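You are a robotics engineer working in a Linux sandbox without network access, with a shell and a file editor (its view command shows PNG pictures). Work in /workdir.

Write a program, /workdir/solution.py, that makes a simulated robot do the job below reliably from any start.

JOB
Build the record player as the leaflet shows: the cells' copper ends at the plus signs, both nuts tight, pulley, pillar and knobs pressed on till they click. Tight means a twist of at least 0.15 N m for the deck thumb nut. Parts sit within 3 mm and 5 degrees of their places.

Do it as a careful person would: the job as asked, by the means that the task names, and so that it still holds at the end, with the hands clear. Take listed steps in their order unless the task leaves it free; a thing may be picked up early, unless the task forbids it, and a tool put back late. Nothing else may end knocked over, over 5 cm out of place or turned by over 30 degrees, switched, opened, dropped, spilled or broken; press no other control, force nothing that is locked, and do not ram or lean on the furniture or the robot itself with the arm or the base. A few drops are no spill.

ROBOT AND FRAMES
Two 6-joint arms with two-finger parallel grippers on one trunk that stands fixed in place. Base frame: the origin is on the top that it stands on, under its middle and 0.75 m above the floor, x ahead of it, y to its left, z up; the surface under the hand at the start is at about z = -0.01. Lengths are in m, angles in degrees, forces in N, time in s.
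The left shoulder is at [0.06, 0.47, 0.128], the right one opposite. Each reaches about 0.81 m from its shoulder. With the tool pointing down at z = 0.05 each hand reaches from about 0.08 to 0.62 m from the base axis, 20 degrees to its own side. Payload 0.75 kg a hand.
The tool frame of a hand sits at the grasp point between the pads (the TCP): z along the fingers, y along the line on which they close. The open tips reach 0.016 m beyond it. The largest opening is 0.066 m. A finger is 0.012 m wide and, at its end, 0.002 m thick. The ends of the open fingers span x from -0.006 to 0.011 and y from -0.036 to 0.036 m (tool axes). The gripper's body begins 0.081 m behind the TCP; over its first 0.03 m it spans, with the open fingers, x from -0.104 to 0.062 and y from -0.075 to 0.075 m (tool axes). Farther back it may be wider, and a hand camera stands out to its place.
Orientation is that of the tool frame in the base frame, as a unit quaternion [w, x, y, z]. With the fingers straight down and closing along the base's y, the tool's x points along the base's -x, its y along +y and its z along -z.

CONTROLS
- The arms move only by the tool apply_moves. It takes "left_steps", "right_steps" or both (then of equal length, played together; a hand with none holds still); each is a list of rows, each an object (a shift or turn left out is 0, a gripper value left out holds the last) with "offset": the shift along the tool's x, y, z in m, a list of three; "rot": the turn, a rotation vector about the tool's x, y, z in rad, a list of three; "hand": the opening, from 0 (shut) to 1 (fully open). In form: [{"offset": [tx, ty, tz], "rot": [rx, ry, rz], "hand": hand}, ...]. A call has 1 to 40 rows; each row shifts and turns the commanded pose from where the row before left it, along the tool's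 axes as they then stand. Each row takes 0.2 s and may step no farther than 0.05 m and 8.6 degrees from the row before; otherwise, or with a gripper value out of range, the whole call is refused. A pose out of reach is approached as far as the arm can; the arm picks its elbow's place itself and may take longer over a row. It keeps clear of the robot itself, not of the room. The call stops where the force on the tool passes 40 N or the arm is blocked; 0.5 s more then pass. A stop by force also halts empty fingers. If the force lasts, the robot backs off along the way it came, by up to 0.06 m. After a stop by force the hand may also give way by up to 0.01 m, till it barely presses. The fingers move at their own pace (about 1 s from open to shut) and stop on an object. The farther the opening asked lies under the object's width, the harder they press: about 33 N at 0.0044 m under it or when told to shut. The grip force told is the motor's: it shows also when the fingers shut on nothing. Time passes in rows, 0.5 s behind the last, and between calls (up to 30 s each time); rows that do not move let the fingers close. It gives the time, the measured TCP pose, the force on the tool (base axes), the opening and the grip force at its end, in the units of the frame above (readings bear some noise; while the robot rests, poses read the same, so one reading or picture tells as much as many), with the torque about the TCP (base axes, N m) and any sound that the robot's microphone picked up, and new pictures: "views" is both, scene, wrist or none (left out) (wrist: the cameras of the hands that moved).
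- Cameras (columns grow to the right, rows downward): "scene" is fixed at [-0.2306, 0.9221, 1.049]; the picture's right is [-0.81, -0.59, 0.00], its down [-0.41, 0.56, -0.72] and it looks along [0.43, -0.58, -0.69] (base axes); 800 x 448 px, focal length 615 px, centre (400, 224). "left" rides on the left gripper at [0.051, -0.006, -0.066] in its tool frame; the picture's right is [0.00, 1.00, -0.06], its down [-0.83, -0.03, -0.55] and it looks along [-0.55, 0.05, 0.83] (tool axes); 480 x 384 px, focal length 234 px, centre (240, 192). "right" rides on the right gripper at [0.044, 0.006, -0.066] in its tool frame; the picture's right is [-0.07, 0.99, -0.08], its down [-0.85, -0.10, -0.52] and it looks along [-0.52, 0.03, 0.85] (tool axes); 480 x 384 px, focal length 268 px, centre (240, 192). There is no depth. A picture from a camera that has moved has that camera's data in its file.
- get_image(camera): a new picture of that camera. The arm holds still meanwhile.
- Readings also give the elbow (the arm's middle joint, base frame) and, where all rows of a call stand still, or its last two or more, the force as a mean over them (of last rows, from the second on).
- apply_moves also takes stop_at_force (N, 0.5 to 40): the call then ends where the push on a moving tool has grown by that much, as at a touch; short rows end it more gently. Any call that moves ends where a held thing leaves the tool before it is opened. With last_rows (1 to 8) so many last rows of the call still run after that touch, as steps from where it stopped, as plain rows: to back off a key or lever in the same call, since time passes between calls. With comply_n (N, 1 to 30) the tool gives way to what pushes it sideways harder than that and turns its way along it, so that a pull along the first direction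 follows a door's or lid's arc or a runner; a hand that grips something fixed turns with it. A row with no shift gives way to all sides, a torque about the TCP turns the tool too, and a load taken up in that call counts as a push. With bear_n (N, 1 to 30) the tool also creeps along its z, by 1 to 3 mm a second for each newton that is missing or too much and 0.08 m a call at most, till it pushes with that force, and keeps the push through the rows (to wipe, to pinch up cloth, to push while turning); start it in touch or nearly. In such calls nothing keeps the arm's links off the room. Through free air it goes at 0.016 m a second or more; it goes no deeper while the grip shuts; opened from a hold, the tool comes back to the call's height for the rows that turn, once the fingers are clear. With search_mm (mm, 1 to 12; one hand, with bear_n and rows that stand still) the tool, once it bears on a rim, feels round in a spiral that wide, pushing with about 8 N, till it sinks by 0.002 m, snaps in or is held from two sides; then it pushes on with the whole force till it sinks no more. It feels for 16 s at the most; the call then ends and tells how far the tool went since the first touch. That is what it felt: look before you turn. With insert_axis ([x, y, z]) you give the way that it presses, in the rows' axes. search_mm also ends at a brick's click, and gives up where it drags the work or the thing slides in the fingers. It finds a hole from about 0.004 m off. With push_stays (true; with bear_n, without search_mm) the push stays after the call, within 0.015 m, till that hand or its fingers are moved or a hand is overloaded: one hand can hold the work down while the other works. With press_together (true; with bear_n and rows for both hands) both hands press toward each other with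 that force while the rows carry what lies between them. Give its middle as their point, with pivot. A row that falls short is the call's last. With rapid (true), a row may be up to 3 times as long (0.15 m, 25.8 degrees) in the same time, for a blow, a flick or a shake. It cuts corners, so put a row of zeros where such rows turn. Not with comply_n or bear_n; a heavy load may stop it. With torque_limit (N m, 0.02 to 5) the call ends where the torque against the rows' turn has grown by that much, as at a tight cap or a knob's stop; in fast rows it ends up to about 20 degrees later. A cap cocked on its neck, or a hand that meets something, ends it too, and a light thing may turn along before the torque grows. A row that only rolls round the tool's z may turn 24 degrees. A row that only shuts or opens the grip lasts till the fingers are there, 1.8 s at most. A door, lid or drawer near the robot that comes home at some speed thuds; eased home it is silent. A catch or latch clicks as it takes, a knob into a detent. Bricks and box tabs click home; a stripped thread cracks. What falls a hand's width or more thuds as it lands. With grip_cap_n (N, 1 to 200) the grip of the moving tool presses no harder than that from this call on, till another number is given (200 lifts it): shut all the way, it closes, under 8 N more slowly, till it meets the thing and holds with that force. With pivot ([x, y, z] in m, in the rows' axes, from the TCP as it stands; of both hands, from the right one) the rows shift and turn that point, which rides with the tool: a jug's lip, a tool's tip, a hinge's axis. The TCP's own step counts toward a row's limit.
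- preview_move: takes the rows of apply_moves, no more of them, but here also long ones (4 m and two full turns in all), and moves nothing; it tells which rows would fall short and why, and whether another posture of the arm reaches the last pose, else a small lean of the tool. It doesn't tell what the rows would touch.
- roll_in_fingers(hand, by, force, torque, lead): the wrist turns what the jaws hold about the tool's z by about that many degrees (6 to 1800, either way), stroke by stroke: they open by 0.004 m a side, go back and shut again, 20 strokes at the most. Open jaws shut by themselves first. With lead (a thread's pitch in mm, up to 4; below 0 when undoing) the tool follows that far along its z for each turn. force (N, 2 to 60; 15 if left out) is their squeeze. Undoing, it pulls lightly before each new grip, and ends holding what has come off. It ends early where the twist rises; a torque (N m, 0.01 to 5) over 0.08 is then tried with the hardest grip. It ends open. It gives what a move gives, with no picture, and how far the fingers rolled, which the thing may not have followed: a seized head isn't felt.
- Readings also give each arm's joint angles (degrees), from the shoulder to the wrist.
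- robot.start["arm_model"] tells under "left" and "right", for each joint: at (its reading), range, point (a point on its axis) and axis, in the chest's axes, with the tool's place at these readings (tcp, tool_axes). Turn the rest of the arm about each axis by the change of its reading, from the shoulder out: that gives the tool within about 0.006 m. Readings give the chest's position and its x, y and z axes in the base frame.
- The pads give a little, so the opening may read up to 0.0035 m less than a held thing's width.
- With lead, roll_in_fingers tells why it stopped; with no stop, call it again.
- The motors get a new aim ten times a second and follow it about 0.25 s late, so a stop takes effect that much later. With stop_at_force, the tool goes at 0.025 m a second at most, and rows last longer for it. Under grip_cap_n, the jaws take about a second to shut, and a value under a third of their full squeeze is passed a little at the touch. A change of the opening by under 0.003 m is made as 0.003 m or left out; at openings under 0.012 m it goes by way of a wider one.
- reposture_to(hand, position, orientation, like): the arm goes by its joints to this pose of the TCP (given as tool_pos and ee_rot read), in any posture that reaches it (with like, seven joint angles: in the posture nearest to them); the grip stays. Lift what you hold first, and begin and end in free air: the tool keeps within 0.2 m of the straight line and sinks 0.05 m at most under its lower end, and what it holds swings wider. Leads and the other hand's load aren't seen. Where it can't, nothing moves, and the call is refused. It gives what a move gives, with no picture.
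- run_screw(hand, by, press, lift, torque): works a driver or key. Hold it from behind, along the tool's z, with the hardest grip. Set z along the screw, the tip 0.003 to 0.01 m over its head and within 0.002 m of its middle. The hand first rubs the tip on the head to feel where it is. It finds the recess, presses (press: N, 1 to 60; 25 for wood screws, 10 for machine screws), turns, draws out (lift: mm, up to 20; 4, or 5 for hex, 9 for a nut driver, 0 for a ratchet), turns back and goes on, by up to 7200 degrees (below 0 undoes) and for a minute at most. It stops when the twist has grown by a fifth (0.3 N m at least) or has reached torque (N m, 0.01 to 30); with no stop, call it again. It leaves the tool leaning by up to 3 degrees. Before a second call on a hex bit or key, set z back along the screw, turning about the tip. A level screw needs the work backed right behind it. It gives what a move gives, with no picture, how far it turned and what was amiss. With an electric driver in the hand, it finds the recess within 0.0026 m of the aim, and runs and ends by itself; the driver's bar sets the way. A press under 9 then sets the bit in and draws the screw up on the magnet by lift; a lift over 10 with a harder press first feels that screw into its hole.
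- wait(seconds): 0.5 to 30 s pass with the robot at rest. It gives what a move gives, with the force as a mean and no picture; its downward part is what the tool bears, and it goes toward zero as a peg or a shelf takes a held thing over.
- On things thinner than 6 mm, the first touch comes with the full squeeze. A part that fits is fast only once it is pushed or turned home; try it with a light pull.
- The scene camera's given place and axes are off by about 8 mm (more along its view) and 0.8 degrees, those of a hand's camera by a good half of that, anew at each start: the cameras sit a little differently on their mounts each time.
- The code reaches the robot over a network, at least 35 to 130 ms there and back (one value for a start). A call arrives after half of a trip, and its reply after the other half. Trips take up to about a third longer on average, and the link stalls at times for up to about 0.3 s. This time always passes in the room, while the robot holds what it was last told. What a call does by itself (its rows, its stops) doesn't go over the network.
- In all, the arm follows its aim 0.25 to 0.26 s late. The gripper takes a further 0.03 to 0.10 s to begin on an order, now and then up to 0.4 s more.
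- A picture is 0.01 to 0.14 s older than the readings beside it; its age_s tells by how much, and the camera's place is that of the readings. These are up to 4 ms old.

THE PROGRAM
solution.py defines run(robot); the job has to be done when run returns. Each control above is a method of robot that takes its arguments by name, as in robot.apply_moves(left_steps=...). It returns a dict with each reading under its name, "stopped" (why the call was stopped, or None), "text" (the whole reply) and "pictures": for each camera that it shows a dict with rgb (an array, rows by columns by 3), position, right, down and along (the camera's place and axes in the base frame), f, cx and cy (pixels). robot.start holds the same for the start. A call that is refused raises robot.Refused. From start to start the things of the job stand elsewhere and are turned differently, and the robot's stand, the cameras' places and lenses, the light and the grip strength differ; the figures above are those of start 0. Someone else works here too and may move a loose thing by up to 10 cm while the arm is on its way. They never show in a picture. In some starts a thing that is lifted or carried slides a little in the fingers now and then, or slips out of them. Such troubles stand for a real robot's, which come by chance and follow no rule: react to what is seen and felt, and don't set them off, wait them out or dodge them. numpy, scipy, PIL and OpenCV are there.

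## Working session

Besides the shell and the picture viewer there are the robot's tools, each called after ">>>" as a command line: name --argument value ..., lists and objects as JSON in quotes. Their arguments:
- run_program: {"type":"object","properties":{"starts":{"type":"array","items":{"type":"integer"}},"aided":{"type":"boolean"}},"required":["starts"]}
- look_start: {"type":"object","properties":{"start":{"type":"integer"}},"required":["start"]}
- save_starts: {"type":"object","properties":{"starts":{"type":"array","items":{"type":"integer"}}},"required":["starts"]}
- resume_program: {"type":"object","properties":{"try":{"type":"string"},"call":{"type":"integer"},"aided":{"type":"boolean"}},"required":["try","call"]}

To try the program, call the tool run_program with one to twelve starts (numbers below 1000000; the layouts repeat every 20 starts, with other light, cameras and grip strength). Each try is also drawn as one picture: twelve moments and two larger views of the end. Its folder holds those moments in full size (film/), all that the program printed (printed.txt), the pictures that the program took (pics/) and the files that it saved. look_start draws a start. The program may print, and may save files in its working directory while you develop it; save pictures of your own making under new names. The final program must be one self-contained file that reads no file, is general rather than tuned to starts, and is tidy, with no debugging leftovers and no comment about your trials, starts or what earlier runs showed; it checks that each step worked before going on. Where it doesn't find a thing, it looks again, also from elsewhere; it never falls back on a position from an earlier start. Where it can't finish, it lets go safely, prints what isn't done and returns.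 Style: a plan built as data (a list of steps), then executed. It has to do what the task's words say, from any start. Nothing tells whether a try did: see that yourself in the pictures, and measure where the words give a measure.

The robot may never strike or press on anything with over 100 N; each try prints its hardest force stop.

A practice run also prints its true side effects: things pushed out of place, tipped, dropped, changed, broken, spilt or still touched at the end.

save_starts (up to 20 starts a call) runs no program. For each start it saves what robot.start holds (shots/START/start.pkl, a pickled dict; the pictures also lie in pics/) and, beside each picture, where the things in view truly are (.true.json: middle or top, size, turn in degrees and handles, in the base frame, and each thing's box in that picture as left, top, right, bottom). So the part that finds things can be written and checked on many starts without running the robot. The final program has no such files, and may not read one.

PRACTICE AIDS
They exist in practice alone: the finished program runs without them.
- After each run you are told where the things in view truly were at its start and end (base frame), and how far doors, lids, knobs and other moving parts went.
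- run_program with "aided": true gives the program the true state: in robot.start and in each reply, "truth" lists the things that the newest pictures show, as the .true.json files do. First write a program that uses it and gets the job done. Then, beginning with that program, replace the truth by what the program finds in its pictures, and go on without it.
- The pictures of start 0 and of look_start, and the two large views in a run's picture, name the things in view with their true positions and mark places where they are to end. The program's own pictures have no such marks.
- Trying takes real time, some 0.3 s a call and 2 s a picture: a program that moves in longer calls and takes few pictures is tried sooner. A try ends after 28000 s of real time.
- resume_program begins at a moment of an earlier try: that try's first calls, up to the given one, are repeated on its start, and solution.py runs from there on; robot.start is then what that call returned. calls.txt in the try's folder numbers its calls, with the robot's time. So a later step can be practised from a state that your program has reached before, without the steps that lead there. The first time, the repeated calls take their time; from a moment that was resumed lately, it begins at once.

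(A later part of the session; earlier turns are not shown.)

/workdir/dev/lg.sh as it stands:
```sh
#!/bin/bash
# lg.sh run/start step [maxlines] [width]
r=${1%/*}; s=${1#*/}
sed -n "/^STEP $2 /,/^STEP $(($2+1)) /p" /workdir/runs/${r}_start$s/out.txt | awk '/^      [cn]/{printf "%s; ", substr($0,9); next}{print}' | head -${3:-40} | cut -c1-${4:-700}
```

>>> run_program --starts '[100,101,102,103,104,105,106,107,109,138]'

```text
start 100: the program ran to its end; ended at 2292 s after 1319 calls; force stops 0; side effects: none; picture: runs/038_start100/film.png
truly, at the start (base frame, m): record player case middle [0.435, 0.076, 0.033], turned -90.0 degrees; turntable motor middle [0.237, -0.114, 0.028], turned -93.0 degrees; small loudspeaker middle [0.2, -0.255, 0.016], turned -124.0 degrees; baby cell middle [0.301, 0.166, 0.014], turned -93.0 degrees; baby cell middle [0.259, 0.093, 0.014], turned 87.0 degrees; deck plate middle [0.397, 0.37, 0.026], turned 167.0 degrees; idler wheel middle [0.316, -0.173, 0.007], turned -93.0 degrees; turntable platter middle [0.448, -0.184, 0.014], turned 166.0 degrees; tone arm middle [0.151, 0.172, -0.001], turned -128.0 degrees; counterweight middle [0.222, 0.283, 0.01], turned 93.0 degrees; deck thumb nut middle [0.404, -0.327, 0.008], turned 165.0 degrees; deck thumb nut middle [0.462, -0.323, 0.008], turned 124.0 degrees; motor pulley middle [0.315, -0.109, 0.008], turned -93.0 degrees; tone arm pillar middle [0.335, -0.225, 0.013], turned -171.0 degrees; push-on control cap middle [0.246, -0.331, 0.01], turned -50.0 degrees; push-on control cap middle [0.342, -0.356, -0.002], turned -175.0 degrees
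truly, at the end (base frame, m): record player case middle [0.434, 0.076, 0.033], turned -90.0 degrees; turntable motor middle [0.498, 0.017, 0.037], turned -58.0 degrees; deck plate middle [0.435, 0.076, 0.063], turned -90.0 degrees; idler wheel middle [0.499, 0.039, 0.061], turned -83.0 degrees; turntable platter middle [0.439, 0.11, 0.068], turned 67.0 degrees; tone arm middle [0.449, -0.029, 0.076], turned -89.0 degrees; counterweight middle [0.51, -0.028, 0.075], turned -89.0 degrees; deck thumb nut middle [0.355, -0.043, 0.057], turned -76.0 degrees; motor pulley middle [0.498, 0.017, 0.061], turned -70.0 degrees; tone arm pillar middle [0.488, -0.029, 0.062], turned 82.0 degrees; push-on control cap middle [0.357, 0.041, 0.062], turned -89.0 degrees; push-on control cap middle [0.357, 0.002, 0.062], turned 148.0 degrees

start 101: the program ran to its end; ended at 1832 s after 1097 calls; force stops 0; side effects: none; picture: runs/038_start101/film.png
truly, at the start (base frame, m): record player case middle [0.36, -0.003, 0.032], turned -101.0 degrees; turntable motor middle [0.148, -0.153, 0.027], turned -103.0 degrees; small loudspeaker middle [0.135, -0.229, 0.015], turned -103.0 degrees; baby cell middle [0.136, 0.177, 0.003], turned -40.0 degrees; baby cell middle [0.128, 0.102, 0.003], turned 74.0 degrees; deck plate middle [0.377, 0.273, 0.026], turned 168.0 degrees; idler wheel middle [0.215, -0.222, 0.007], turned -103.0 degrees; turntable platter middle [0.321, -0.241, 0.014], turned 120.0 degrees; tone arm middle [0.238, 0.007, 0.011], turned 167.0 degrees; counterweight middle [0.32, 0.167, 0.011], turned 167.0 degrees; deck thumb nut middle [0.282, -0.368, 0.008], turned 71.0 degrees; deck thumb nut middle [0.316, -0.377, 0.008], turned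 -98.0 degrees; motor pulley middle [0.224, -0.161, 0.008], turned -103.0 degrees; tone arm pillar middle [0.224, -0.289, 0.021], turned -172.0 degrees; push-on control cap middle [0.091, -0.354, 0.01], turned -34.0 degrees; push-on control cap middle [0.215, -0.372, 0.01], turned -97.0 degrees
truly, at the end (base frame, m): record player case middle [0.359, -0.001, 0.032], turned -101.0 degrees; deck plate middle [0.359, -0.001, 0.062], turned -101.0 degrees; idler wheel middle [0.413, -0.048, 0.06], turned -84.0 degrees; turntable platter middle [0.37, 0.031, 0.067], turned 159.0 degrees; tone arm middle [0.353, -0.104, 0.074], turned -101.0 degrees; counterweight middle [0.413, -0.116, 0.074], turned 79.0 degrees; deck thumb nut middle [0.26, -0.101, 0.056], turned -145.0 degrees; deck thumb nut middle [0.457, 0.098, 0.056], turned 175.0 degrees; motor pulley middle [0.41, -0.071, 0.06], turned 72.0 degrees; tone arm pillar middle [0.391, -0.112, 0.061], turned -63.0 degrees; push-on control cap middle [0.27, -0.058, 0.061], turned -105.0 degrees; push-on control cap middle [0.277, -0.02, 0.062], turned -29.0 degrees

start 102: the program ran to its end; ended at 1766 s after 1158 calls; force stops 0; side effects: none; picture: runs/038_start102/film.png
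truly, at the start (base frame, m): record player case middle [0.424, -0.004, 0.04], turned -89.0 degrees; turntable motor middle [0.224, -0.202, 0.035], turned -90.0 degrees; small loudspeaker middle [0.252, -0.465, 0.011], turned 66.0 degrees; baby cell middle [0.228, 0.137, 0.022], turned 2.0 degrees; baby cell middle [0.154, 0.075, 0.016], turned 7.0 degrees; deck plate middle [0.359, 0.28, 0.034], turned 180.0 degrees; idler wheel middle [0.307, -0.257, 0.014], turned -90.0 degrees; turntable platter middle [0.439, -0.295, 0.021], turned 59.0 degrees; tone arm middle [0.279, -0.02, 0.018], turned 180.0 degrees; counterweight middle [0.187, 0.021, 0.017], turned 31.0 degrees; deck thumb nut middle [0.47, -0.402, 0.015], turned -107.0 degrees; deck thumb nut middle [0.321, -0.416, 0.015], turned 88.0 degrees; motor pulley middle [0.303, -0.193, 0.015], turned -90.0 degrees; tone arm pillar middle [0.348, -0.293, 0.02], turned 31.0 degrees; push-on control cap middle [0.28, -0.298, 0.017], turned -104.0 degrees; push-on control cap middle [0.4, -0.386, 0.017], turned 60.0 degrees
truly, at the end (base frame, m): record player case middle [0.423, -0.003, 0.04], turned -89.0 degrees; deck plate middle [0.422, -0.002, 0.071], turned -89.0 degrees; idler wheel middle [0.489, -0.038, 0.069], turned -18.0 degrees; turntable platter middle [0.427, 0.033, 0.077], turned -129.0 degrees; tone arm middle [0.439, -0.108, 0.084], turned -89.0 degrees; counterweight middle [0.503, -0.107, 0.084], turned -89.0 degrees; deck thumb nut middle [0.501, 0.119, 0.065], turned -66.0 degrees; deck thumb nut middle [0.346, -0.125, 0.065], turned 53.0 degrees; motor pulley middle [0.489, -0.062, 0.069], turned -61.0 degrees; tone arm pillar middle [0.479, -0.107, 0.07], turned 100.0 degrees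; push-on control cap middle [0.345, -0.04, 0.07], turned -22.0 degrees; push-on control cap middle [0.346, -0.079, 0.07], turned 167.0 degrees

start 103: the program ran to its end; ended at 1959 s after 1175 calls; force stops 0; side effects: none; picture: runs/038_start103/film.png
truly, at the start (base frame, m): record player case middle [0.391, 0.032, 0.037], turned -81.0 degrees; turntable motor middle [0.188, -0.149, 0.032], turned -92.0 degrees; small loudspeaker middle [0.095, -0.253, 0.008], turned -69.0 degrees; baby cell middle [0.101, 0.108, 0.007], turned -62.0 degrees; baby cell middle [0.206, 0.056, 0.019], turned 88.0 degrees; deck plate middle [0.35, 0.303, 0.03], turned -174.0 degrees; idler wheel middle [0.268, -0.205, 0.011], turned -92.0 degrees; turntable platter middle [0.388, -0.246, 0.018], turned 123.0 degrees; tone arm middle [0.248, 0.025, 0.015], turned 178.0 degrees; counterweight middle [0.137, 0.107, 0.002], turned -116.0 degrees; deck thumb nut middle [0.328, -0.37, 0.012], turned 92.0 degrees; deck thumb nut middle [0.448, -0.35, 0.012], turned -161.0 degrees; motor pulley middle [0.265, -0.143, 0.012], turned -92.0 degrees; tone arm pillar middle [0.265, -0.272, 0.029], turned 108.0 degrees; push-on control cap middle [0.197, -0.336, 0.014], turned -74.0 degrees; push-on control cap middle [0.279, -0.359, 0.014], turned -123.0 degrees
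truly, at the end (base frame, m): record player case middle [0.39, 0.033, 0.037], turned -81.0 degrees; deck plate middle [0.39, 0.033, 0.067], turned -81.0 degrees; idler wheel middle [0.458, 0.008, 0.065], turned -23.0 degrees; turntable platter middle [0.39, 0.068, 0.072], turned 122.0 degrees; tone arm middle [0.42, -0.067, 0.079], turned -81.0 degrees; counterweight middle [0.48, -0.057, 0.079], turned -81.0 degrees; deck thumb nut middle [0.331, -0.095, 0.061], turned 130.0 degrees; deck thumb nut middle [0.45, 0.16, 0.061], turned 97.0 degrees; motor pulley middle [0.461, -0.016, 0.065], turned -109.0 degrees; tone arm pillar middle [0.458, -0.061, 0.066], turned 86.0 degrees; push-on control cap middle [0.32, -0.012, 0.066], turned 24.0 degrees; push-on control cap middle [0.326, -0.05, 0.066], turned -81.0 degrees

start 104: the program ran to its end; ended at 1849 s after 1152 calls; force stops 0; side effects: none; picture: runs/038_start104/film.png
truly, at the start (base frame, m): record player case middle [0.426, 0.004, 0.039], turned -94.0 degrees; turntable motor middle [0.236, -0.163, 0.034], turned -91.0 degrees; small loudspeaker middle [0.169, -0.372, 0.011], turned -69.0 degrees; baby cell middle [0.248, 0.12, 0.021], turned 89.0 degrees; baby cell middle [0.248, 0.04, 0.021], turned 89.0 degrees; deck plate middle [0.372, 0.315, 0.033], turned 4.0 degrees; idler wheel middle [0.316, -0.216, 0.014], turned -91.0 degrees; turntable platter middle [0.438, -0.259, 0.021], turned -41.0 degrees; tone arm middle [0.175, 0.105, 0.006], turned 4.0 degrees; counterweight middle [0.233, -0.054, 0.017], turned -91.0 degrees; deck thumb nut middle [0.347, -0.348, 0.015], turned 84.0 degrees; deck thumb nut middle [0.424, -0.426, 0.003], turned -49.0 degrees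; motor pulley middle [0.312, -0.155, 0.015], turned -91.0 degrees; tone arm pillar middle [0.316, -0.282, 0.031], turned 18.0 degrees; push-on control cap middle [0.238, -0.312, 0.017], turned 75.0 degrees; push-on control cap middle [0.468, -0.432, 0.005], turned 179.0 degrees
truly, at the end (base frame, m): record player case middle [0.425, 0.005, 0.039], turned -94.0 degrees; deck plate middle [0.426, 0.006, 0.069], turned -93.0 degrees; idler wheel middle [0.486, -0.033, 0.067], turned -144.0 degrees; turntable platter middle [0.432, 0.038, 0.074], turned -35.0 degrees; tone arm middle [0.433, -0.097, 0.081], turned -94.0 degrees; counterweight middle [0.495, -0.101, 0.08], turned -94.0 degrees; deck thumb nut middle [0.341, -0.105, 0.063], turned -59.0 degrees; deck thumb nut middle [0.51, 0.116, 0.063], turned -94.0 degrees; motor pulley middle [0.484, -0.056, 0.067], turned -112.0 degrees; tone arm pillar middle [0.471, -0.1, 0.068], turned -66.0 degrees; push-on control cap middle [0.348, -0.024, 0.068], turned 152.0 degrees; push-on control cap middle [0.346, -0.062, 0.068], turned 15.0 degrees

start 105: the program ran to its end; ended at 2243 s after 1550 calls; force stops 0; side effects: none; picture: runs/038_start105/film.png
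truly, at the start (base frame, m): record player case middle [0.439, -0.031, 0.034], turned -86.0 degrees; turntable motor middle [0.249, -0.221, 0.03], turned -89.0 degrees; small loudspeaker middle [0.219, -0.322, 0.018], turned -170.0 degrees; baby cell middle [0.147, 0.095, 0.005], turned -145.0 degrees; baby cell middle [0.256, -0.013, 0.016], turned 91.0 degrees; deck plate middle [0.374, 0.268, 0.028], turned -179.0 degrees; idler wheel middle [0.332, -0.273, 0.009], turned -89.0 degrees; turntable platter middle [0.448, -0.303, 0.016], turned -112.0 degrees; tone arm middle [0.3, -0.042, 0.013], turned -179.0 degrees; counterweight middle [0.157, -0.021, 0.001], turned -141.0 degrees; deck thumb nut middle [0.355, -0.465, -0.002], turned -82.0 degrees; deck thumb nut middle [0.546, -0.454, -0.002], turned 59.0 degrees; motor pulley middle [0.326, -0.21, 0.01], turned -89.0 degrees; tone arm pillar middle [0.333, -0.341, 0.026], turned -89.0 degrees; push-on control cap middle [0.238, -0.432, 0.012], turned 128.0 degrees; push-on control cap middle [0.375, -0.416, 0.012], turned 162.0 degrees
truly, at the end (base frame, m): record player case middle [0.436, -0.029, 0.034], turned -85.0 degrees; deck plate middle [0.435, -0.028, 0.065], turned -85.0 degrees; idler wheel middle [0.502, -0.059, 0.063], turned 112.0 degrees; turntable platter middle [0.437, 0.006, 0.07], turned -56.0 degrees; tone arm middle [0.458, -0.13, 0.077], turned -86.0 degrees; counterweight middle [0.519, -0.126, 0.077], turned 94.0 degrees; deck thumb nut middle [0.367, -0.153, 0.059], turned -126.0 degrees; deck thumb nut middle [0.505, 0.095, 0.059], turned 33.0 degrees; motor pulley middle [0.504, -0.082, 0.063], turned -67.0 degrees; tone arm pillar middle [0.497, -0.127, 0.064], turned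 -74.0 degrees; push-on control cap middle [0.364, -0.107, 0.064], turned -132.0 degrees; push-on control cap middle [0.361, -0.069, 0.064], turned -19.0 degrees

start 106: the program ran to its end; ended at 2726 s after 1791 calls; force stops 0; side effects: none; picture: runs/038_start106/film.png
truly, at the start (base frame, m): record player case middle [0.426, -0.029, 0.041], turned -80.0 degrees; turntable motor middle [0.286, -0.246, 0.036], turned -80.0 degrees; small loudspeaker middle [0.23, -0.406, 0.013], turned -66.0 degrees; baby cell middle [0.104, 0.151, 0.012], turned 49.0 degrees; baby cell middle [0.211, -0.055, 0.023], turned -70.0 degrees; deck plate middle [0.322, 0.242, 0.035], turned -167.0 degrees; idler wheel middle [0.374, -0.283, 0.016], turned -80.0 degrees; turntable platter middle [0.51, -0.26, 0.023], turned 49.0 degrees; tone arm middle [0.306, -0.065, 0.02], turned -170.0 degrees; counterweight middle [0.166, -0.079, 0.008], turned -30.0 degrees; deck thumb nut middle [0.433, -0.41, 0.017], turned 99.0 degrees; deck thumb nut middle [0.618, -0.376, 0.011], turned 142.0 degrees; motor pulley middle [0.358, -0.223, 0.017], turned -80.0 degrees; tone arm pillar middle [0.386, -0.348, 0.033], turned -80.0 degrees; push-on control cap middle [0.311, -0.473, 0.007], turned -39.0 degrees; push-on control cap middle [0.569, -0.376, 0.019], turned 148.0 degrees
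truly, at the end (base frame, m): record player case middle [0.424, -0.028, 0.041], turned -80.0 degrees; deck plate middle [0.424, -0.028, 0.071], turned -80.0 degrees; idler wheel middle [0.491, -0.053, 0.069], turned -91.0 degrees; turntable platter middle [0.423, 0.006, 0.076], turned 68.0 degrees; tone arm middle [0.454, -0.125, 0.083], turned -81.0 degrees; counterweight middle [0.513, -0.116, 0.082], turned -81.0 degrees; deck thumb nut middle [0.367, -0.155, 0.065], turned 15.0 degrees; deck thumb nut middle [0.481, 0.098, 0.065], turned 58.0 degrees; motor pulley middle [0.495, -0.075, 0.069], turned -106.0 degrees; tone arm pillar middle [0.492, -0.119, 0.07], turned -114.0 degrees; push-on control cap middle [0.361, -0.111, 0.07], turned -90.0 degrees; push-on control cap middle [0.355, -0.074, 0.07], turned -73.0 degrees

start 107: the program ran to its end; ended at 1984 s after 1263 calls; force stops 0; side effects: none; picture: runs/038_start107/film.png
truly, at the start (base frame, m): record player case middle [0.43, 0.057, 0.033], turned -79.0 degrees; turntable motor middle [0.283, -0.175, 0.028], turned -83.0 degrees; small loudspeaker middle [0.222, -0.38, 0.005], turned 105.0 degrees; baby cell middle [0.17, 0.164, 0.004], turned 2.0 degrees; baby cell middle [0.163, 0.042, 0.004], turned -7.0 degrees; deck plate middle [0.361, 0.298, 0.027], turned -175.0 degrees; idler wheel middle [0.368, -0.216, 0.008], turned -83.0 degrees; turntable platter middle [0.511, -0.194, 0.015], turned 12.0 degrees; tone arm middle [0.313, 0.003, 0.012], turned -173.0 degrees; counterweight middle [0.21, 0.111, 0.012], turned 143.0 degrees; deck thumb nut middle [0.484, -0.326, 0.009], turned 111.0 degrees; deck thumb nut middle [0.482, -0.442, -0.002], turned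 -113.0 degrees; motor pulley middle [0.356, -0.156, 0.009], turned -83.0 degrees; tone arm pillar middle [0.375, -0.252, 0.022], turned 153.0 degrees; push-on control cap middle [0.26, -0.279, 0.011], turned -142.0 degrees; push-on control cap middle [0.419, -0.354, 0.011], turned -95.0 degrees
truly, at the end (base frame, m): record player case middle [0.425, 0.057, 0.033], turned -79.0 degrees; deck plate middle [0.424, 0.058, 0.062], turned -79.0 degrees; idler wheel middle [0.491, 0.036, 0.06], turned 127.0 degrees; turntable platter middle [0.423, 0.091, 0.067], turned -31.0 degrees; tone arm middle [0.457, -0.038, 0.074], turned -79.0 degrees; counterweight middle [0.515, -0.027, 0.074], turned 101.0 degrees; deck thumb nut middle [0.373, -0.07, 0.056], turned -137.0 degrees; deck thumb nut middle [0.478, 0.183, 0.056], turned 180.0 degrees; motor pulley middle [0.496, 0.013, 0.06], turned -152.0 degrees; tone arm pillar middle [0.494, -0.031, 0.061], turned 126.0 degrees; push-on control cap middle [0.358, 0.01, 0.061], turned -130.0 degrees; push-on control cap middle [0.365, -0.027, 0.061], turned -83.0 degrees

start 109: the program ran to its end; ended at 1949 s after 1177 calls; force stops 0; side effects: none; picture: runs/038_start109/film.png
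truly, at the start (base frame, m): record player case middle [0.37, -0.013, 0.04], turned -105.0 degrees; turntable motor middle [0.153, -0.147, 0.035], turned -103.0 degrees; small loudspeaker middle [0.033, -0.327, 0.012], turned -42.0 degrees; baby cell middle [0.194, 0.133, 0.022], turned -78.0 degrees; baby cell middle [0.108, 0.073, 0.011], turned 109.0 degrees; deck plate middle [0.392, 0.294, 0.034], turned 165.0 degrees; idler wheel middle [0.219, -0.216, 0.015], turned -103.0 degrees; turntable platter middle [0.333, -0.243, 0.022], turned -109.0 degrees; tone arm middle [0.244, 0.012, 0.019], turned 167.0 degrees; counterweight middle [0.201, 0.021, 0.019], turned 36.0 degrees; deck thumb nut middle [0.226, -0.382, 0.016], turned 179.0 degrees; deck thumb nut middle [0.357, -0.38, 0.016], turned 0.0 degrees; motor pulley middle [0.229, -0.155, 0.016], turned -103.0 degrees; tone arm pillar middle [0.204, -0.281, 0.032], turned -103.0 degrees; push-on control cap middle [0.169, -0.395, 0.006], turned -24.0 degrees; push-on control cap middle [0.368, -0.441, 0.006], turned -114.0 degrees
truly, at the end (base frame, m): record player case middle [0.369, -0.012, 0.04], turned -104.0 degrees; turntable motor middle [0.415, -0.084, 0.045], turned -147.0 degrees; deck plate middle [0.368, -0.011, 0.07], turned -104.0 degrees; idler wheel middle [0.42, -0.061, 0.068], turned -107.0 degrees; turntable platter middle [0.381, 0.02, 0.075], turned -103.0 degrees; tone arm middle [0.356, -0.114, 0.082], turned -104.0 degrees; counterweight middle [0.415, -0.128, 0.082], turned -104.0 degrees; deck thumb nut middle [0.265, -0.105, 0.064], turned -2.0 degrees; deck thumb nut middle [0.473, 0.081, 0.064], turned -42.0 degrees; motor pulley middle [0.415, -0.084, 0.068],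 turned 119.0 degrees; tone arm pillar middle [0.393, -0.123, 0.069], turned -116.0 degrees; push-on control cap middle [0.286, -0.025, 0.069], turned -67.0 degrees; push-on control cap middle [0.277, -0.062, 0.069], turned -48.0 degrees

start 138: the program ran to its end; ended at 2243 s after 1398 calls; force stops 0; side effects: none; picture: runs/038_start138/film.png
truly, at the start (base frame, m): record player case middle [0.461, -0.015, 0.038], turned 103.0 degrees; turntable motor middle [0.279, -0.211, 0.033], turned -84.0 degrees; small loudspeaker middle [0.294, -0.457, 0.013], turned -11.0 degrees; baby cell middle [0.256, 0.132, 0.019], turned -91.0 degrees; baby cell middle [0.188, -0.004, 0.014], turned 14.0 degrees; deck plate middle [0.358, 0.284, 0.031], turned -174.0 degrees; idler wheel middle [0.387, -0.224, 0.012], turned 67.0 degrees; turntable platter middle [0.508, -0.253, 0.019], turned 26.0 degrees; tone arm middle [0.313, -0.024, 0.016], turned -174.0 degrees; counterweight middle [0.179, 0.126, 0.004], turned 175.0 degrees; deck thumb nut middle [0.421, -0.358, 0.013], turned -26.0 degrees; deck thumb nut middle [0.51, -0.373, 0.013], turned 22.0 degrees; motor pulley middle [0.356, -0.193, 0.013], turned -84.0 degrees; tone arm pillar middle [0.369, -0.299, 0.026], turned 152.0 degrees; push-on control cap middle [0.217, -0.372, 0.003], turned 136.0 degrees; push-on control cap middle [0.473, -0.432, 0.005], turned -54.0 degrees
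truly, at the end (base frame, m): record player case middle [0.46, -0.014, 0.038], turned 104.0 degrees; turntable motor middle [0.383, 0.03, 0.043], turned -131.0 degrees; deck plate middle [0.46, -0.015, 0.069], turned 104.0 degrees; idler wheel middle [0.389, 0.006, 0.067], turned 81.0 degrees; turntable platter middle [0.464, -0.05, 0.074], turned 41.0 degrees; tone arm middle [0.421, 0.085, 0.082], turned 104.0 degrees; counterweight middle [0.359, 0.07, 0.081], turned 104.0 degrees; deck thumb nut middle [0.511, 0.122, 0.063], turned 145.0 degrees; deck thumb nut middle [0.409, -0.15, 0.063], turned -137.0 degrees; motor pulley middle [0.383, 0.03, 0.067], turned -77.0 degrees; tone arm pillar middle [0.382, 0.076, 0.068], turned -4.0 degrees; push-on control cap middle [0.519, 0.077, 0.068], turned -51.0 degrees; push-on control cap middle [0.528, 0.039, 0.068], turned -3.0 degrees
```

```bash
cd /workdir && python3 dev/brief.py 038 2>&1 | cut -c1-260 | head -120; ls runs/038_start100 | head -20
```

```text
[100] 5:T.09,T.08,T.10,T.26,T.31 | 6:T.03,T.05,T.26,T.26 | 7:put,pickl45 | 8:noclick,pull 0.65 mv4 t0#156,noclick | 11:pickl37 | 12:pickr37 | 13:put,pickl37 | 13:END 1319 t 2292.2 cpu 410
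[101] 5:T.04,T.05,T.26,T.28 | 6:T.06,T.27,T.27 | 9:noclick | 10:pickr37 | 14:put | 13:END 1097 t 1832.1 cpu 310
[102] 3:cell 0.76 mv0 t74#61 | 5:T.02,T.02,T.05,T.05,T.26,T.27 | 6:T.10,T.29,T.27 | 7:pill 0.36 mv1 t90#120,pickr39 | 13:END 1158 t 1766.0 cpu 267
[103] 1:FAIL motor 0.11#44,seek True [9.5 -97.8 0.6]#48 | 5:T.08,T.06,T.26,T.28 | 6:T.08,T.07,T.26,T.28 | 14:put,pickr45 | 13:END 1175 t 1959.1 cpu 298
[104] 5:T.05,T.05,T.26 | 6:T.04,T.07,T.07,T.28 | 10:knob 0.35 mv0 t0#137 | 14:p3 | 13:END 1152 t 1849.3 cpu 267
[105] 1:the held thing left the tool,!stopped in row 5 (right hand): the held thing left the tool; the comma,moto 0.48 mv6 t0#49,pickr14 | 3:the held thing left the tool,!stopped in row 5 (left hand): the held thing left the tool; the comman,cell 0.68 mv4 t90#
[106] 5:T.04,T.04,T.28 | 6:nut 0.64 mv1 t30#97,T.03,T.04,T.04,T.26,T.30 | 10:p4 | 14:heard: pop,NOTIN,NOTIN,NOTIN,!the counterweight did not find its seat,put | 13:heard: snap,heard: pop,NOTIN,NOTIN,NOTIN,!the counterweight did not find its seat,put | 13:heard
[107] 0:the held thing left the tool,!stopped in row 5 (right hand): the held thing left the tool; the comma,FAIL speaker 0.08#42,seek True [10.6 -28.1 4.3]#46,spea 0.45 mv0 t57#48,pickr36,put,pickr14 | 5:T.03,T.08,T.10,T.28,T.27 | 6:T.02,T.08,T.05,T.28,T.28 |
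[109] 1:moto 0.29 mv1 t0#49 | 3:!the cell is not where it was,FAIL cell 0.01#66,seek True [8.3 -89.1 0.1]#70,pickr49,put | 5:T.04,T.04,T.32,T.31 | 6:T.07,T.06,T.06,T.26 | 13:END 1177 t 1949.1 cpu 301
[138] 0:spea 0.52 mv0 t57#37,put | 2:cell 0.66 mv1 t71#59 | 3:FAIL cell 0.00#69,seek True [45.9 -38.8 0.9]#73 | 4:pickl45 | 5:T.04,T.06,T.05,T.29,T.28 | 6:p8,T.04,T.03,T.03,T.19,T.26 | 7:pill 0.37 mv1 t0#138 | 9:put,pickl45 | 10:put | 13:END 1398 t 2242.6 cpu 
calls.txt
film
film.png
moves.pkl
out.txt
pics
printed.txt
solution.py
states.pkl
views.pkl
```

```bash
cd /workdir && for s in 100 101 102 103 104 105 106 107 109 138; do echo "== $s"; grep -v '^Done' runs/038_start$s/printed.txt | cut -c1-200 | head -12; grep -c '^Done' runs/038_start$s/printed.txt; done
```

```text
== 100
0
== 101
0
== 102
0
== 103
0
== 104
0
== 105
0
== 106
0
== 107
0
== 109
0
== 138
0
```

```bash
cd /workdir && python3 dev/brief.py 038 106 105 2>&1 | fold -w 220; cat runs/038_start106/printed.txt | head; bash dev/lg.sh 038/106 14 150 200
```

```text
[105] 1:the held thing left the tool,!stopped in row 5 (right hand): the held thing left the tool; the comma,moto 0.48 mv6 t0#49,pickr14 | 3:the held thing left the tool,!stopped in row 5 (left hand): the held thing left
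 the tool; the comman,cell 0.68 mv4 t90#74,pickl0 | 5:T.05,T.05,T.05,T.05,T.26,T.27 | 6:T.05,T.08,T.10,T.09,T.10,T.15,T.12,T.09,T.28,T.34 | 13:FAIL tone 0.00#185,seek arm True [-79.2 25.3 0.5]#189 | 13:END 1550 t 2243.1 
cpu 332
[106] 5:T.04,T.04,T.28 | 6:nut 0.64 mv1 t30#97,T.03,T.04,T.04,T.26,T.30 | 10:p4 | 14:heard: pop,NOTIN,NOTIN,NOTIN,!the counterweight did not find its seat,put | 13:heard: snap,heard: pop,NOTIN,NOTIN,NOTIN,!the counterwei
ght did not find its seat,put | 13:heard: snap,seek True [0.9 0.8 -1.4]#206 | 13:END 1791 t 2726.3 cpu 341
STEP 14 counterweight on the tone arm call 1142 t 1818.1 real 3912
  measure counterweight  0.50 moved [0.2 -0.6 0.2] tilt 90 pic 170
    follow [-0.2 -0.3 0.3] 0.19 pic 171
  picked right lean 14 off [-1.3 0.0 -0.5] w 16.0/17.0 33N
    grip moved [0.2 -0.0 0.0] [0.0 0.3 0.0] pic 172
    sight deck 0.95 [0.6 -0.1 -1.2]
    sight tone arm 0.57 [-0.5 -0.4 -0.0]
    grip moved [-0.0 0.0 -0.1] [0.0 -0.2 0.0] pic 173
    sight deck 0.70 [-0.1 0.2 0.4]
    sight tone arm 0.47 [0.2 0.1 -0.1]
[4.7 1.1 1.1] 0 -3; [7.4 0.9 0.9] 0 -3; [4.4 1.1 -0.8] 0 1; [1.1 0.6 -0.8] 0 1; [-1.0 -0.2 -1.0] 0 -0; [-1.2 -0.2 -0.7] 0 -1;    TEXT heard: pop
[-3.1 -1.4 -0.4] 0 0; [-3.9 -2.6 0.3] 0 -0; [-2.5 -1.3 1.4] 0 -1; [-0.9 -0.4 1.5] 0 -2; [1.5 0.8 0.9] 0 -2; [5.0 0.3 1.4] 0 -3; [6.7 1.1 2.1] 0 -2; [4.8 0.3 -0.2] 0 1; [1.7 0.3 -0.5] 0 1; [-0.6 -0.5 -
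    grip moved [0.0 0.0 -0.0] [-0.0 -0.1 -0.0] pic 174
    sight deck 0.72 [-0.2 -0.4 -0.2]
    sight tone arm 0.42 [-0.6 0.1 0.0]
[4.3 0.5 0.8] 0 -2; [6.9 1.7 0.6] 0 -3; [4.9 1.1 -0.0] 0 2; [1.4 1.2 -0.6] 0 1; [-0.6 0.1 -0.7] 0 1; [-2.1 -0.7 0.4] 0 -0; [-2.6 -2.2 0.6] 0 -1; [-3.2 -3.2 1.4] 0 -0; [-1.0 -0.7 0.8] 0 -3; [1.0 -0.2 0
    grip moved [0.2 -0.0 -0.2] [0.0 -0.2 0.0] pic 175
    sight deck 0.72 [-0.1 -0.1 0.1]
    sight tone arm 0.45 [-0.1 0.4 0.1]
[6.9 0.5 -0.2] 0 -2; [4.0 0.9 0.1] 0 0; [0.8 1.3 -0.2] 0 1; [-1.7 -0.7 -0.3] 0 2; [-2.4 -1.2 0.3] 0 0; [-2.9 -2.0 1.0] 0 0; [-3.6 -3.2 1.6] 0 -2; [-1.7 -1.9 0.2] 0 -3; [1.4 -1.4 0.4] 0 -2; [4.0 -1.2 0
>> counterweight on the tone arm: the counterweight did not find its seat; looking again
  put down at [159.2 -85.8 8.8] tilt 90
    grip moved [-0.0 0.0 -0.1] [-0.0 -0.1 -0.0] pic 176
[-0.2 -0.2 -2.8] 0 3; [0.3 0.8 -2.8] 0 7; [0.8 1.4 -2.5] 0 1;   measure deck  0.63 moved [-1.1 -0.4 0.9] tilt 0 pic 178
STEP 13 tone arm on the pillar and in its rest call 1414 t 2161.9 real 4651
    sight deck 0.78 [0.4 0.7 -0.1]
  measure tone arm  0.47 moved [0.2 0.9 0.4] tilt 1 pic 180
  measure deck  0.62 moved [-0.4 -0.4 0.5] tilt 0 pic 182
    sight deck 0.79 [-0.0 -0.1 -0.7]
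[0.1 0.2 0.1] 0 2; [-0.0 -0.1 0.0] +2 2; [0.1 -0.6 -0.1] +2 4; [-0.4 -0.7 -0.3] +4 4; [-0.6 -0.9 -0.5] +4 5; [-0.5 -0.8 -0.6] +5 9; [-0.6 -0.8 -0.7] +7 10; [-0.6 -0.8 -0.9] +7 14; [-0.6 -0.5 -1.0] +7 
[-0.5 -0.8 -2.1] +7 27;   bore 37.0 click went 2.1 left 3.6 F 27
    sight deck 0.75 [0.4 0.1 0.4]
  measure tone arm  0.60 moved [0.7 -0.2 -0.3] tilt 1 pic 185
  rise 0.1
  measure counterweight  0.51 moved [3.6 -0.4 -0.9] tilt 90 pic 187
    follow [0.0 -0.3 0.2] 0.21 pic 188
  picked right lean 14 off [0.3 -0.0 0.1] w 14.8/17.0 33N
    grip moved [0.6 0.0 -0.2] [0.0 0.1 0.0] pic 189
    sight deck 0.88 [-0.4 0.2 0.4]
    sight tone arm 0.46 [-0.7 -0.5 -0.0]
    grip moved [-0.0 0.0 -0.1] [-0.0 -0.1 -0.0] pic 190
    sight deck 0.83 [0.8 -0.2 -1.2]
    sight tone arm 0.50 [-0.3 0.5 -0.1]
[4.0 1.2 2.2] 0 -3; [6.4 1.4 2.0] 0 -2; [3.7 0.7 -0.6] 0 1; [2.3 0.2 -1.0] 0 -0; [-0.9 0.4 -0.9] 0 0; [-1.1 0.3 -0.6] 0 0;    TEXT heard: pop
[-2.8 -1.4 -0.4] 0 -0; [-3.7 -2.8 0.2] 0 -2; [-1.5 0.5 2.6] 0 -1; [0.7 1.2 2.8] 0 -2; [3.4 1.2 2.9] 0 -3; [6.0 1.7 2.5] 0 -2; [3.2 0.9 -0.5] 0 -0; [1.6 0.2 -0.8] 0 2; [-0.9 1.1 0.3] 0 1; [-2.8 0.4 0.8
    grip moved [0.1 0.0 -0.0] [-0.0 0.0 -0.1] pic 191
    sight deck 0.78 [-0.2 -0.2 -0.1]
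    sight tone arm 0.38 [0.1 -0.1 0.0]
[6.0 1.2 1.2] 0 -3; [3.8 0.7 -1.0] 0 1; [1.9 0.1 -0.5] 0 -0; [-1.3 0.9 -0.9] 0 1; [-2.3 -1.1 -0.5] 0 -0; [-3.3 -1.6 0.4] 0 -0; [-3.6 -3.1 1.2] 0 1; [-1.7 -0.7 1.9] 0 -2; [0.5 0.6 2.3] 0 -3; [3.3 0.6 1
    grip moved [-0.0 0.0 -0.0] [-0.0 -0.0 -0.0] pic 192
    sight deck 0.75 [-0.4 -0.4 -0.1]
    sight tone arm 0.44 [-0.1 0.2 0.1]
[4.3 1.1 0.5] 0 -3; [6.5 1.4 0.5] 0 -3; [3.6 1.1 -0.6] 0 1; [1.5 0.4 -0.6] 0 1; [-1.0 -0.3 -0.1] 0 0; [-2.1 -1.3 0.2] 0 -1; [-2.9 -1.9 1.0] 0 1; [-3.7 -3.7 1.6] 0 -0; [-1.5 -0.8 1.6] 0 -3; [0.6 -0.3 1
>> counterweight on the tone arm: the counterweight did not find its seat; looking again
  put down at [163.7 -85.8 8.2] tilt 90
    grip moved [0.0 -0.0 0.0] [0.0 -0.2 0.0] pic 193
[-0.4 -0.2 -2.7] 0 3; [0.1 0.4 -3.4] 0 5; [0.0 0.4 -3.4] +2 9; [0.4 0.5 -3.3] 0 2;   measure deck  0.63 moved [-0.7 -0.1 1.1] tilt 0 pic 195
STEP 13 tone arm on the pillar and in its rest call 1719 t 2574.3 real 5514
    sight deck 0.77 [0.2 0.5 -0.1]
  measure tone arm  0.48 moved [0.1 1.0 0.4] tilt 1 pic 197
  measure deck  0.63 moved [-0.1 -0.5 0.1] tilt 0 pic 199
    sight deck 0.76 [-0.4 0.1 -0.5]
[0.5 0.1 -2.2] 0 5; [0.4 0.0 -2.0] 0 3; [0.2 -0.1 -2.2] +3 6; [0.4 0.1 -2.4] +6 10; [0.4 0.3 -2.6] +7 14;    TEXT heard: snap
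[0.3 0.2 -4.0] +7 22;   bore 37.0 click went 4.0 left 3.2 F 22
    sight deck 0.75 [0.4 0.2 0.5]
  measure tone arm  0.60 moved [0.5 -0.3 -0.5] tilt 1 pic 202
  rise 0.1
  find_again counterweight True moved [0.9 0.8 -1.4] pic 206
  measure counterweight  0.50 moved [-0.1 -0.4 0.9] tilt 90 pic 208
    follow [-0.1 -0.2 0.3] 0.20 pic 209
  picked right lean 14 off [-0.2 -0.0 -0.3] w 14.8/17.0 33N
    grip moved [0.4 0.0 -0.1] [0.0 0.2 0.0] pic 210
    sight deck 0.89 [-0.4 0.1 0.3]
    sight tone arm 0.52 [-0.7 -0.3 -0.0]
    grip moved [-0.0 0.1 -0.0] [-0.0 0.0 -0.0] pic 211
    sight deck 0.74 [0.2 0.3 -0.1]
    sight tone arm 0.39 [-0.1 -0.1 -0.0]
[7.0 0.9 -0.6] 0 -3; [4.8 -0.6 0.0] 0 1; [1.8 -0.2 0.7] 0 0; [-0.6 0.7 0.8] 0 2; [-3.0 -0.5 -0.2] 0 1; [-6.1 -0.9 0.6] 0 0; [-7.6 -1.6 0.2] 0 0; [-9.7 -1.5 0.3] 0 -0;   IN pecks 1 at [-9.7 -1.5 0.3] l
[-12.3 -2.8 -0.9] 4 2; [-14.8 -3.1 -0.9] 4 1; [-17.0 -3.6 -0.9] 4 -0; [-16.9 -3.6 -1.0] 0 -2; STEP 13 tone arm on the pillar and in its rest call 1782 t 2699.8 real 5711
    sight deck 0.76 [0.0 -0.4 -0.2]
  measure tone arm  0.55 moved [0.6 0.1 -0.2] tilt 1 pic 213
  rise 0.1
    sight deck 0.78 [-0.1 -0.1 -0.1]
  measure counterweight  0.65 moved [0.8 0.6 -0.8] tilt 89 pic 215
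  rise 0.2
>> Done: counterweight on the tone arm
END 1791 t 2726.3 cpu 341
```

```bash
cd /workdir && cat dev/show.py | head -60; cat dev/log.py | head -140
```

```text
exec(open('/workdir/dev/core.py').read())
# usage: show.py cols size  run:pic[:kind] ...   (kind: crop on that part; "-" no overlay)
import functools
@functools.cache
def recs(r): return records(glob.glob(f'/workdir/runs/{r.split("/")[0]}_start{r.split("/")[1]}/views.pkl')[0])
def draw(spec,size):
    r,n,*k=spec.split(':'); R=recs(r)[int(n)]; v=as_view(R); v.rgb=(255*(v.rgb/255)**.7).astype(np.uint8); k=k[0] if k else ''
    items=[(nm,KN[nm].build(Shape(R['unit']/MM)),p) for nm,p in R['parts'] or []]
    if R['held']: items.insert(0,(R['held'],KN[R['held']].build(Shape(R['unit']/MM)),R['tool']@R['grip']))
    items.sort(key=lambda i:(not i[0].startswith(k.strip('-+') or '?'),norm(apply(i[2],i[1].middle)-R['tool'][:3,3])))
    it=[i[1:] for i in items]
    if k.endswith('+'): return cv2.putText(overlay(v,[i[1:] for i in items if i[0].startswith(k[:-1])][:1],k=size/384),spec,(3,14),0,.45,(0,255,255))
    if k.strip('-'): it=it[:1]
    if k.strip('-'):
        im=overlay(v,it,size,pad=1.7,dots='-' not in k)
    else: im=overlay(v,it,k=size/384,dots='-' not in k)
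    return cv2.putText(im,spec,(3,14),0,.45,(0,255,255))
if __name__=='__main__': mont([draw(s,int(sys.argv[2])) for s in sys.argv[3:]],int(sys.argv[1]),'/workdir/tmp/a.png')
import sys
CTX=dict(ref=None,tag='',n=0,t=0,b=None,pic=-1)
def mm(v): return '['+' '.join('%.1f'%x for x in np.ravel(v)/MM)+']'
def nn(v): return '['+' '.join('%.1f'%x for x in np.ravel(v))+']'
class Tap:
    def __init__(s,r): s.r=r; s.start=r.start; s.Refused=r.Refused
    def __getattr__(s,k):
        def f(**a):
            CTX['n']+=1; rep=getattr(s.r,k)(**a); CTX['t']=rep.get('t',CTX['t'])
            if rep.get('truth'): CTX['truth']=rep['truth']
            if k!='get_image':
                odd=[l for l in rep['text'].splitlines() if not l.startswith(('left_','right_','left joints','right joints','chest','t:','truth','{','Moved','Done','moved'))and l.strip()]
                for l in odd:
                    key=''.join(c for c in l if not c.isdigit())
                    if 'heard' in l.lower() or 'click' in l or rep['stopped'] or key not in CTX: say('   TEXT',l.replace('; the commanded pose is now the measured one','')[:200]); CTX[key]=1
            return rep
        return f
def wrapm(cls,name,after=None,before=None):
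    old=getattr(cls,name)
    def f(*a,**k):
        s=None
        try: s=before(*a,**k) if before else None
        except Exception as e: say('HOOK',name,repr(e))
        r=old(*a,**k)
        try: after and after(s,r,*a,**k)
        except Exception as e: say('HOOK',name,repr(e))
        return r
    setattr(cls,name,f)
_fit=fit_shape
def fit_shape(*a,**k):
    CTX['fit']=r=_fit(*a,**k); CTX['best']=max(CTX.get('best',0),r.support); return r
_rec=recognise
def recognise(*a,**k):
    r=_rec(*a,**k); CTX['score']=r[0]; return r
def _pic(s,v,arm):
    b=CTX['b']; CTX['pic']+=1
    keep(CTX['tag'],v,joints=v.joints,held=arm.held and arm.held.kind.name,grip=arm.grip,truth=CTX.get('truth'),unit=b.scene and b.scene.unit,parts=b.scene and [(p.kind.name,p.pose) for p in b.scene.parts])
wrapm(Arm,'picture',_pic)
def _nudge(s,r,arm,aims,force=0):
    if CTX['ref'] is not None: say('      c',mm(arm.tool[:3,3]-CTX['ref'][:3,3]),('+' if np.ndim(aims)==1 else '')+'%.0f'%force,'%.0f'%arm.force[2])
wrapm(Arm,'nudge',_nudge)
def _b(self,arm,mouth,*a): CTX['ref']=mouth; CTX['pecks']=0
for _n in ('peck','run_up'): wrapm(Builder,_n,lambda s,r,*a:CTX.update(pecks=CTX.get('pecks',0)+1))
wrapm(Builder,'feel_in',lambda s,r,self,arm,mouth,*a:say('  IN' if r else '  NOT IN','pecks',CTX['pecks'],'at',mm(arm.tool[:3,3]-mouth[:3,3]),'lean %.0f'%(angle(mouth[:3,2],-EZ)/DEG)),_b)
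def _adv0(arm,*a):
    if CTX['ref'] is None: CTX['ref']=arm.tool
    return arm.tool,arm.clicks
def _adv1(s,r,arm,goal,limit=TOUCH,way=-EZ):
    if sys._getframe(2).f_code.co_name in ('press','tamp'): say('  bore',limit,'click' if arm.clicks>s[1] else '','went %.1f left %.1f F %.0f'%((arm.tool-s[0])[:3,3]@way/MM,r/MM,-arm.force@way))
wrapm(Arm,'lower',_adv1,_adv0)
wrapm(Handler,'travel',None,lambda *a,**k:CTX.update(ref=None))
wrapm(Scene,'measure',lambda s,r,self,part,*a:say('  measure',part.kind.name,'' if r else 'FAILED','%.2f'%(CTX['best'] if part.kind in OUTLINES else CTX['score']),'moved',mm(part.middle-s),'tilt %.0f'%(angle(part.pose[:3,2],EZ)/DEG),'pic',CTX['pic']),lambda self,part,*a:(CTX.update(best=0),part.middle)[1])
wrapm(Scene,'find_again',lambda s,r,self,part,*a:say('  find_again',part.kind.name,r,'moved',mm(part.middle-s),'pic',CTX['pic']),lambda self,part,*a:part.middle)
wrapm(Builder,'rise',lambda s,r,self,step,part:r is not None and (say('  rise %.1f'%(r/MM)),tell(self,part.kind.name)))
wrapm(Handler,'follow_up',lambda s,r,self,arm,part,*a:say('    follow',mm(part.middle-s),'%.2f'%CTX['fit'].support,'pic',CTX['pic']),lambda self,arm,part,*a:part.middle)
wrapm(Handler,'pick',lambda s,r,self,arm,part,hold,grip:say('  picked',arm.name,'lean %.0f'%(angle(arm.tool[:3,2],-EZ)/DEG),'off',mm((arm.grip@grip)[:3,3]),'w %.1f/%.1f %.0fN'%(arm.opening/MM,hold.width*self.scene.unit/MM,arm.squeeze)))
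wrapm(Handler,'put_down',None,lambda self,arm,where:say('  put down at',mm(where[:3,3]),'tilt %.0f'%(angle(where[:3,2],EZ)/DEG)))
wrapm(Handler,'check_grip',lambda s,r,self,arm,view:say('    grip moved',mm(apply(arm.grip,np.multiply(arm.hold.middle,self.scene.unit))-apply(s,np.multiply(arm.hold.middle,self.scene.unit))),nn(rotvec(arm.grip[:3,:3]@s[:3,:3].T)/DEG),'pic',CTX['pic']),lambda self,arm,view:arm.grip)
wrapm(Scene,'sight',lambda s,r,self,th,views:say('    sight',th.kind.name,'%.2f'%CTX['fit'].support,mm(apply(th.pose@inverse(s)-np.eye(4),views[0].tool[:3,3]))),lambda self,th,views:th.pose)
def _step(self,step):
    CTX['tag']=step.what; say('STEP',PLAN.index(step),step.what,'call',CTX['n'],'t',CTX['t'],'real %d'%(time.time()-CTX.setdefault('t0',time.time())))
    d=dump(self.scene,self.arms)
    if 'dumped' in CTX: del d['odds'],d['clutter']
    CTX['dumped']=1
    with open('states.pkl','ab') as f: pickle.dump(dict(d,step=PLAN.index(step),call=CTX['n']),f)
wrapm(Builder,'carry_out',None,_step)
_send2=Arm.send
def send(self,aims,*a,**k):
    try: _send2(self,aims,*a,**k)
    finally:
        if 'torque_limit' in k or CTX.get('tightening'): say('      n roll %.1f twist %.2f'%(self.joints[5]/DEG,self.twist),nn(self.force),'w%.1f %.0fN'%(self.opening/MM,self.squeeze),mm(apply(self.tool,BETWEEN_PADS)))
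Arm.send=send
wrapm(Builder,'tighten',lambda s,r,self,arm,nut,last,idle,*a:(say('  tighten %.2f idle %.2f'%(r,idle),'after %.0f deg'%((arm.joints[5]-s)/DEG),'x %.1f w %.1f'%((apply(inverse(arm.tool),nut.middle)[0]-PAD_MIDDLE)/MM,arm.opening/MM)),CTX.update(tightening=0)),lambda self,arm,*a:(CTX.update(tightening=1),arm.joints[5])[1])
wrapm(Handler,'__init__',None,lambda self,r:CTX.update(b=self))
def print(*a,file=None,_p=print):
    if file: _p(*a,file=file)
    else: say('>>',*a)
def which_start(robot):
    return next(n for n in range(20) if np.allclose(pickle.load(open(f'/workdir/shots/{n}/start.pkl','rb'))['left_tool_pos'],robot.start['left_tool_pos'],atol=3e-4))
def tell(b,name,arm=None):
    if arm: arm.picture()
    T=CTX.get('truth') or []; c=[t for t in T if 'case' in t['name']] or CTX.get('case'); CTX['case']=c
    for t in T:
        if t['name'].endswith({'knob':'cap','deck':'plate','idler':'wheel'}.get(name,name)) and c and norm(np.subtract(t['centre'],c[0]['centre']))<.16:
            M=inverse(pose(np.r_[c[0]['centre'][:2],c[0]['foot_top_z'][0]],turn(EZ*c[0]['yaw']*DEG)))
            say('  truth',name,nn(apply(M,t['centre'])/b.scene.unit),'tilt',t['tilt'],'yaw',t['yaw'],'case',c[0]['centre'][:2],c[0]['yaw'])
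```

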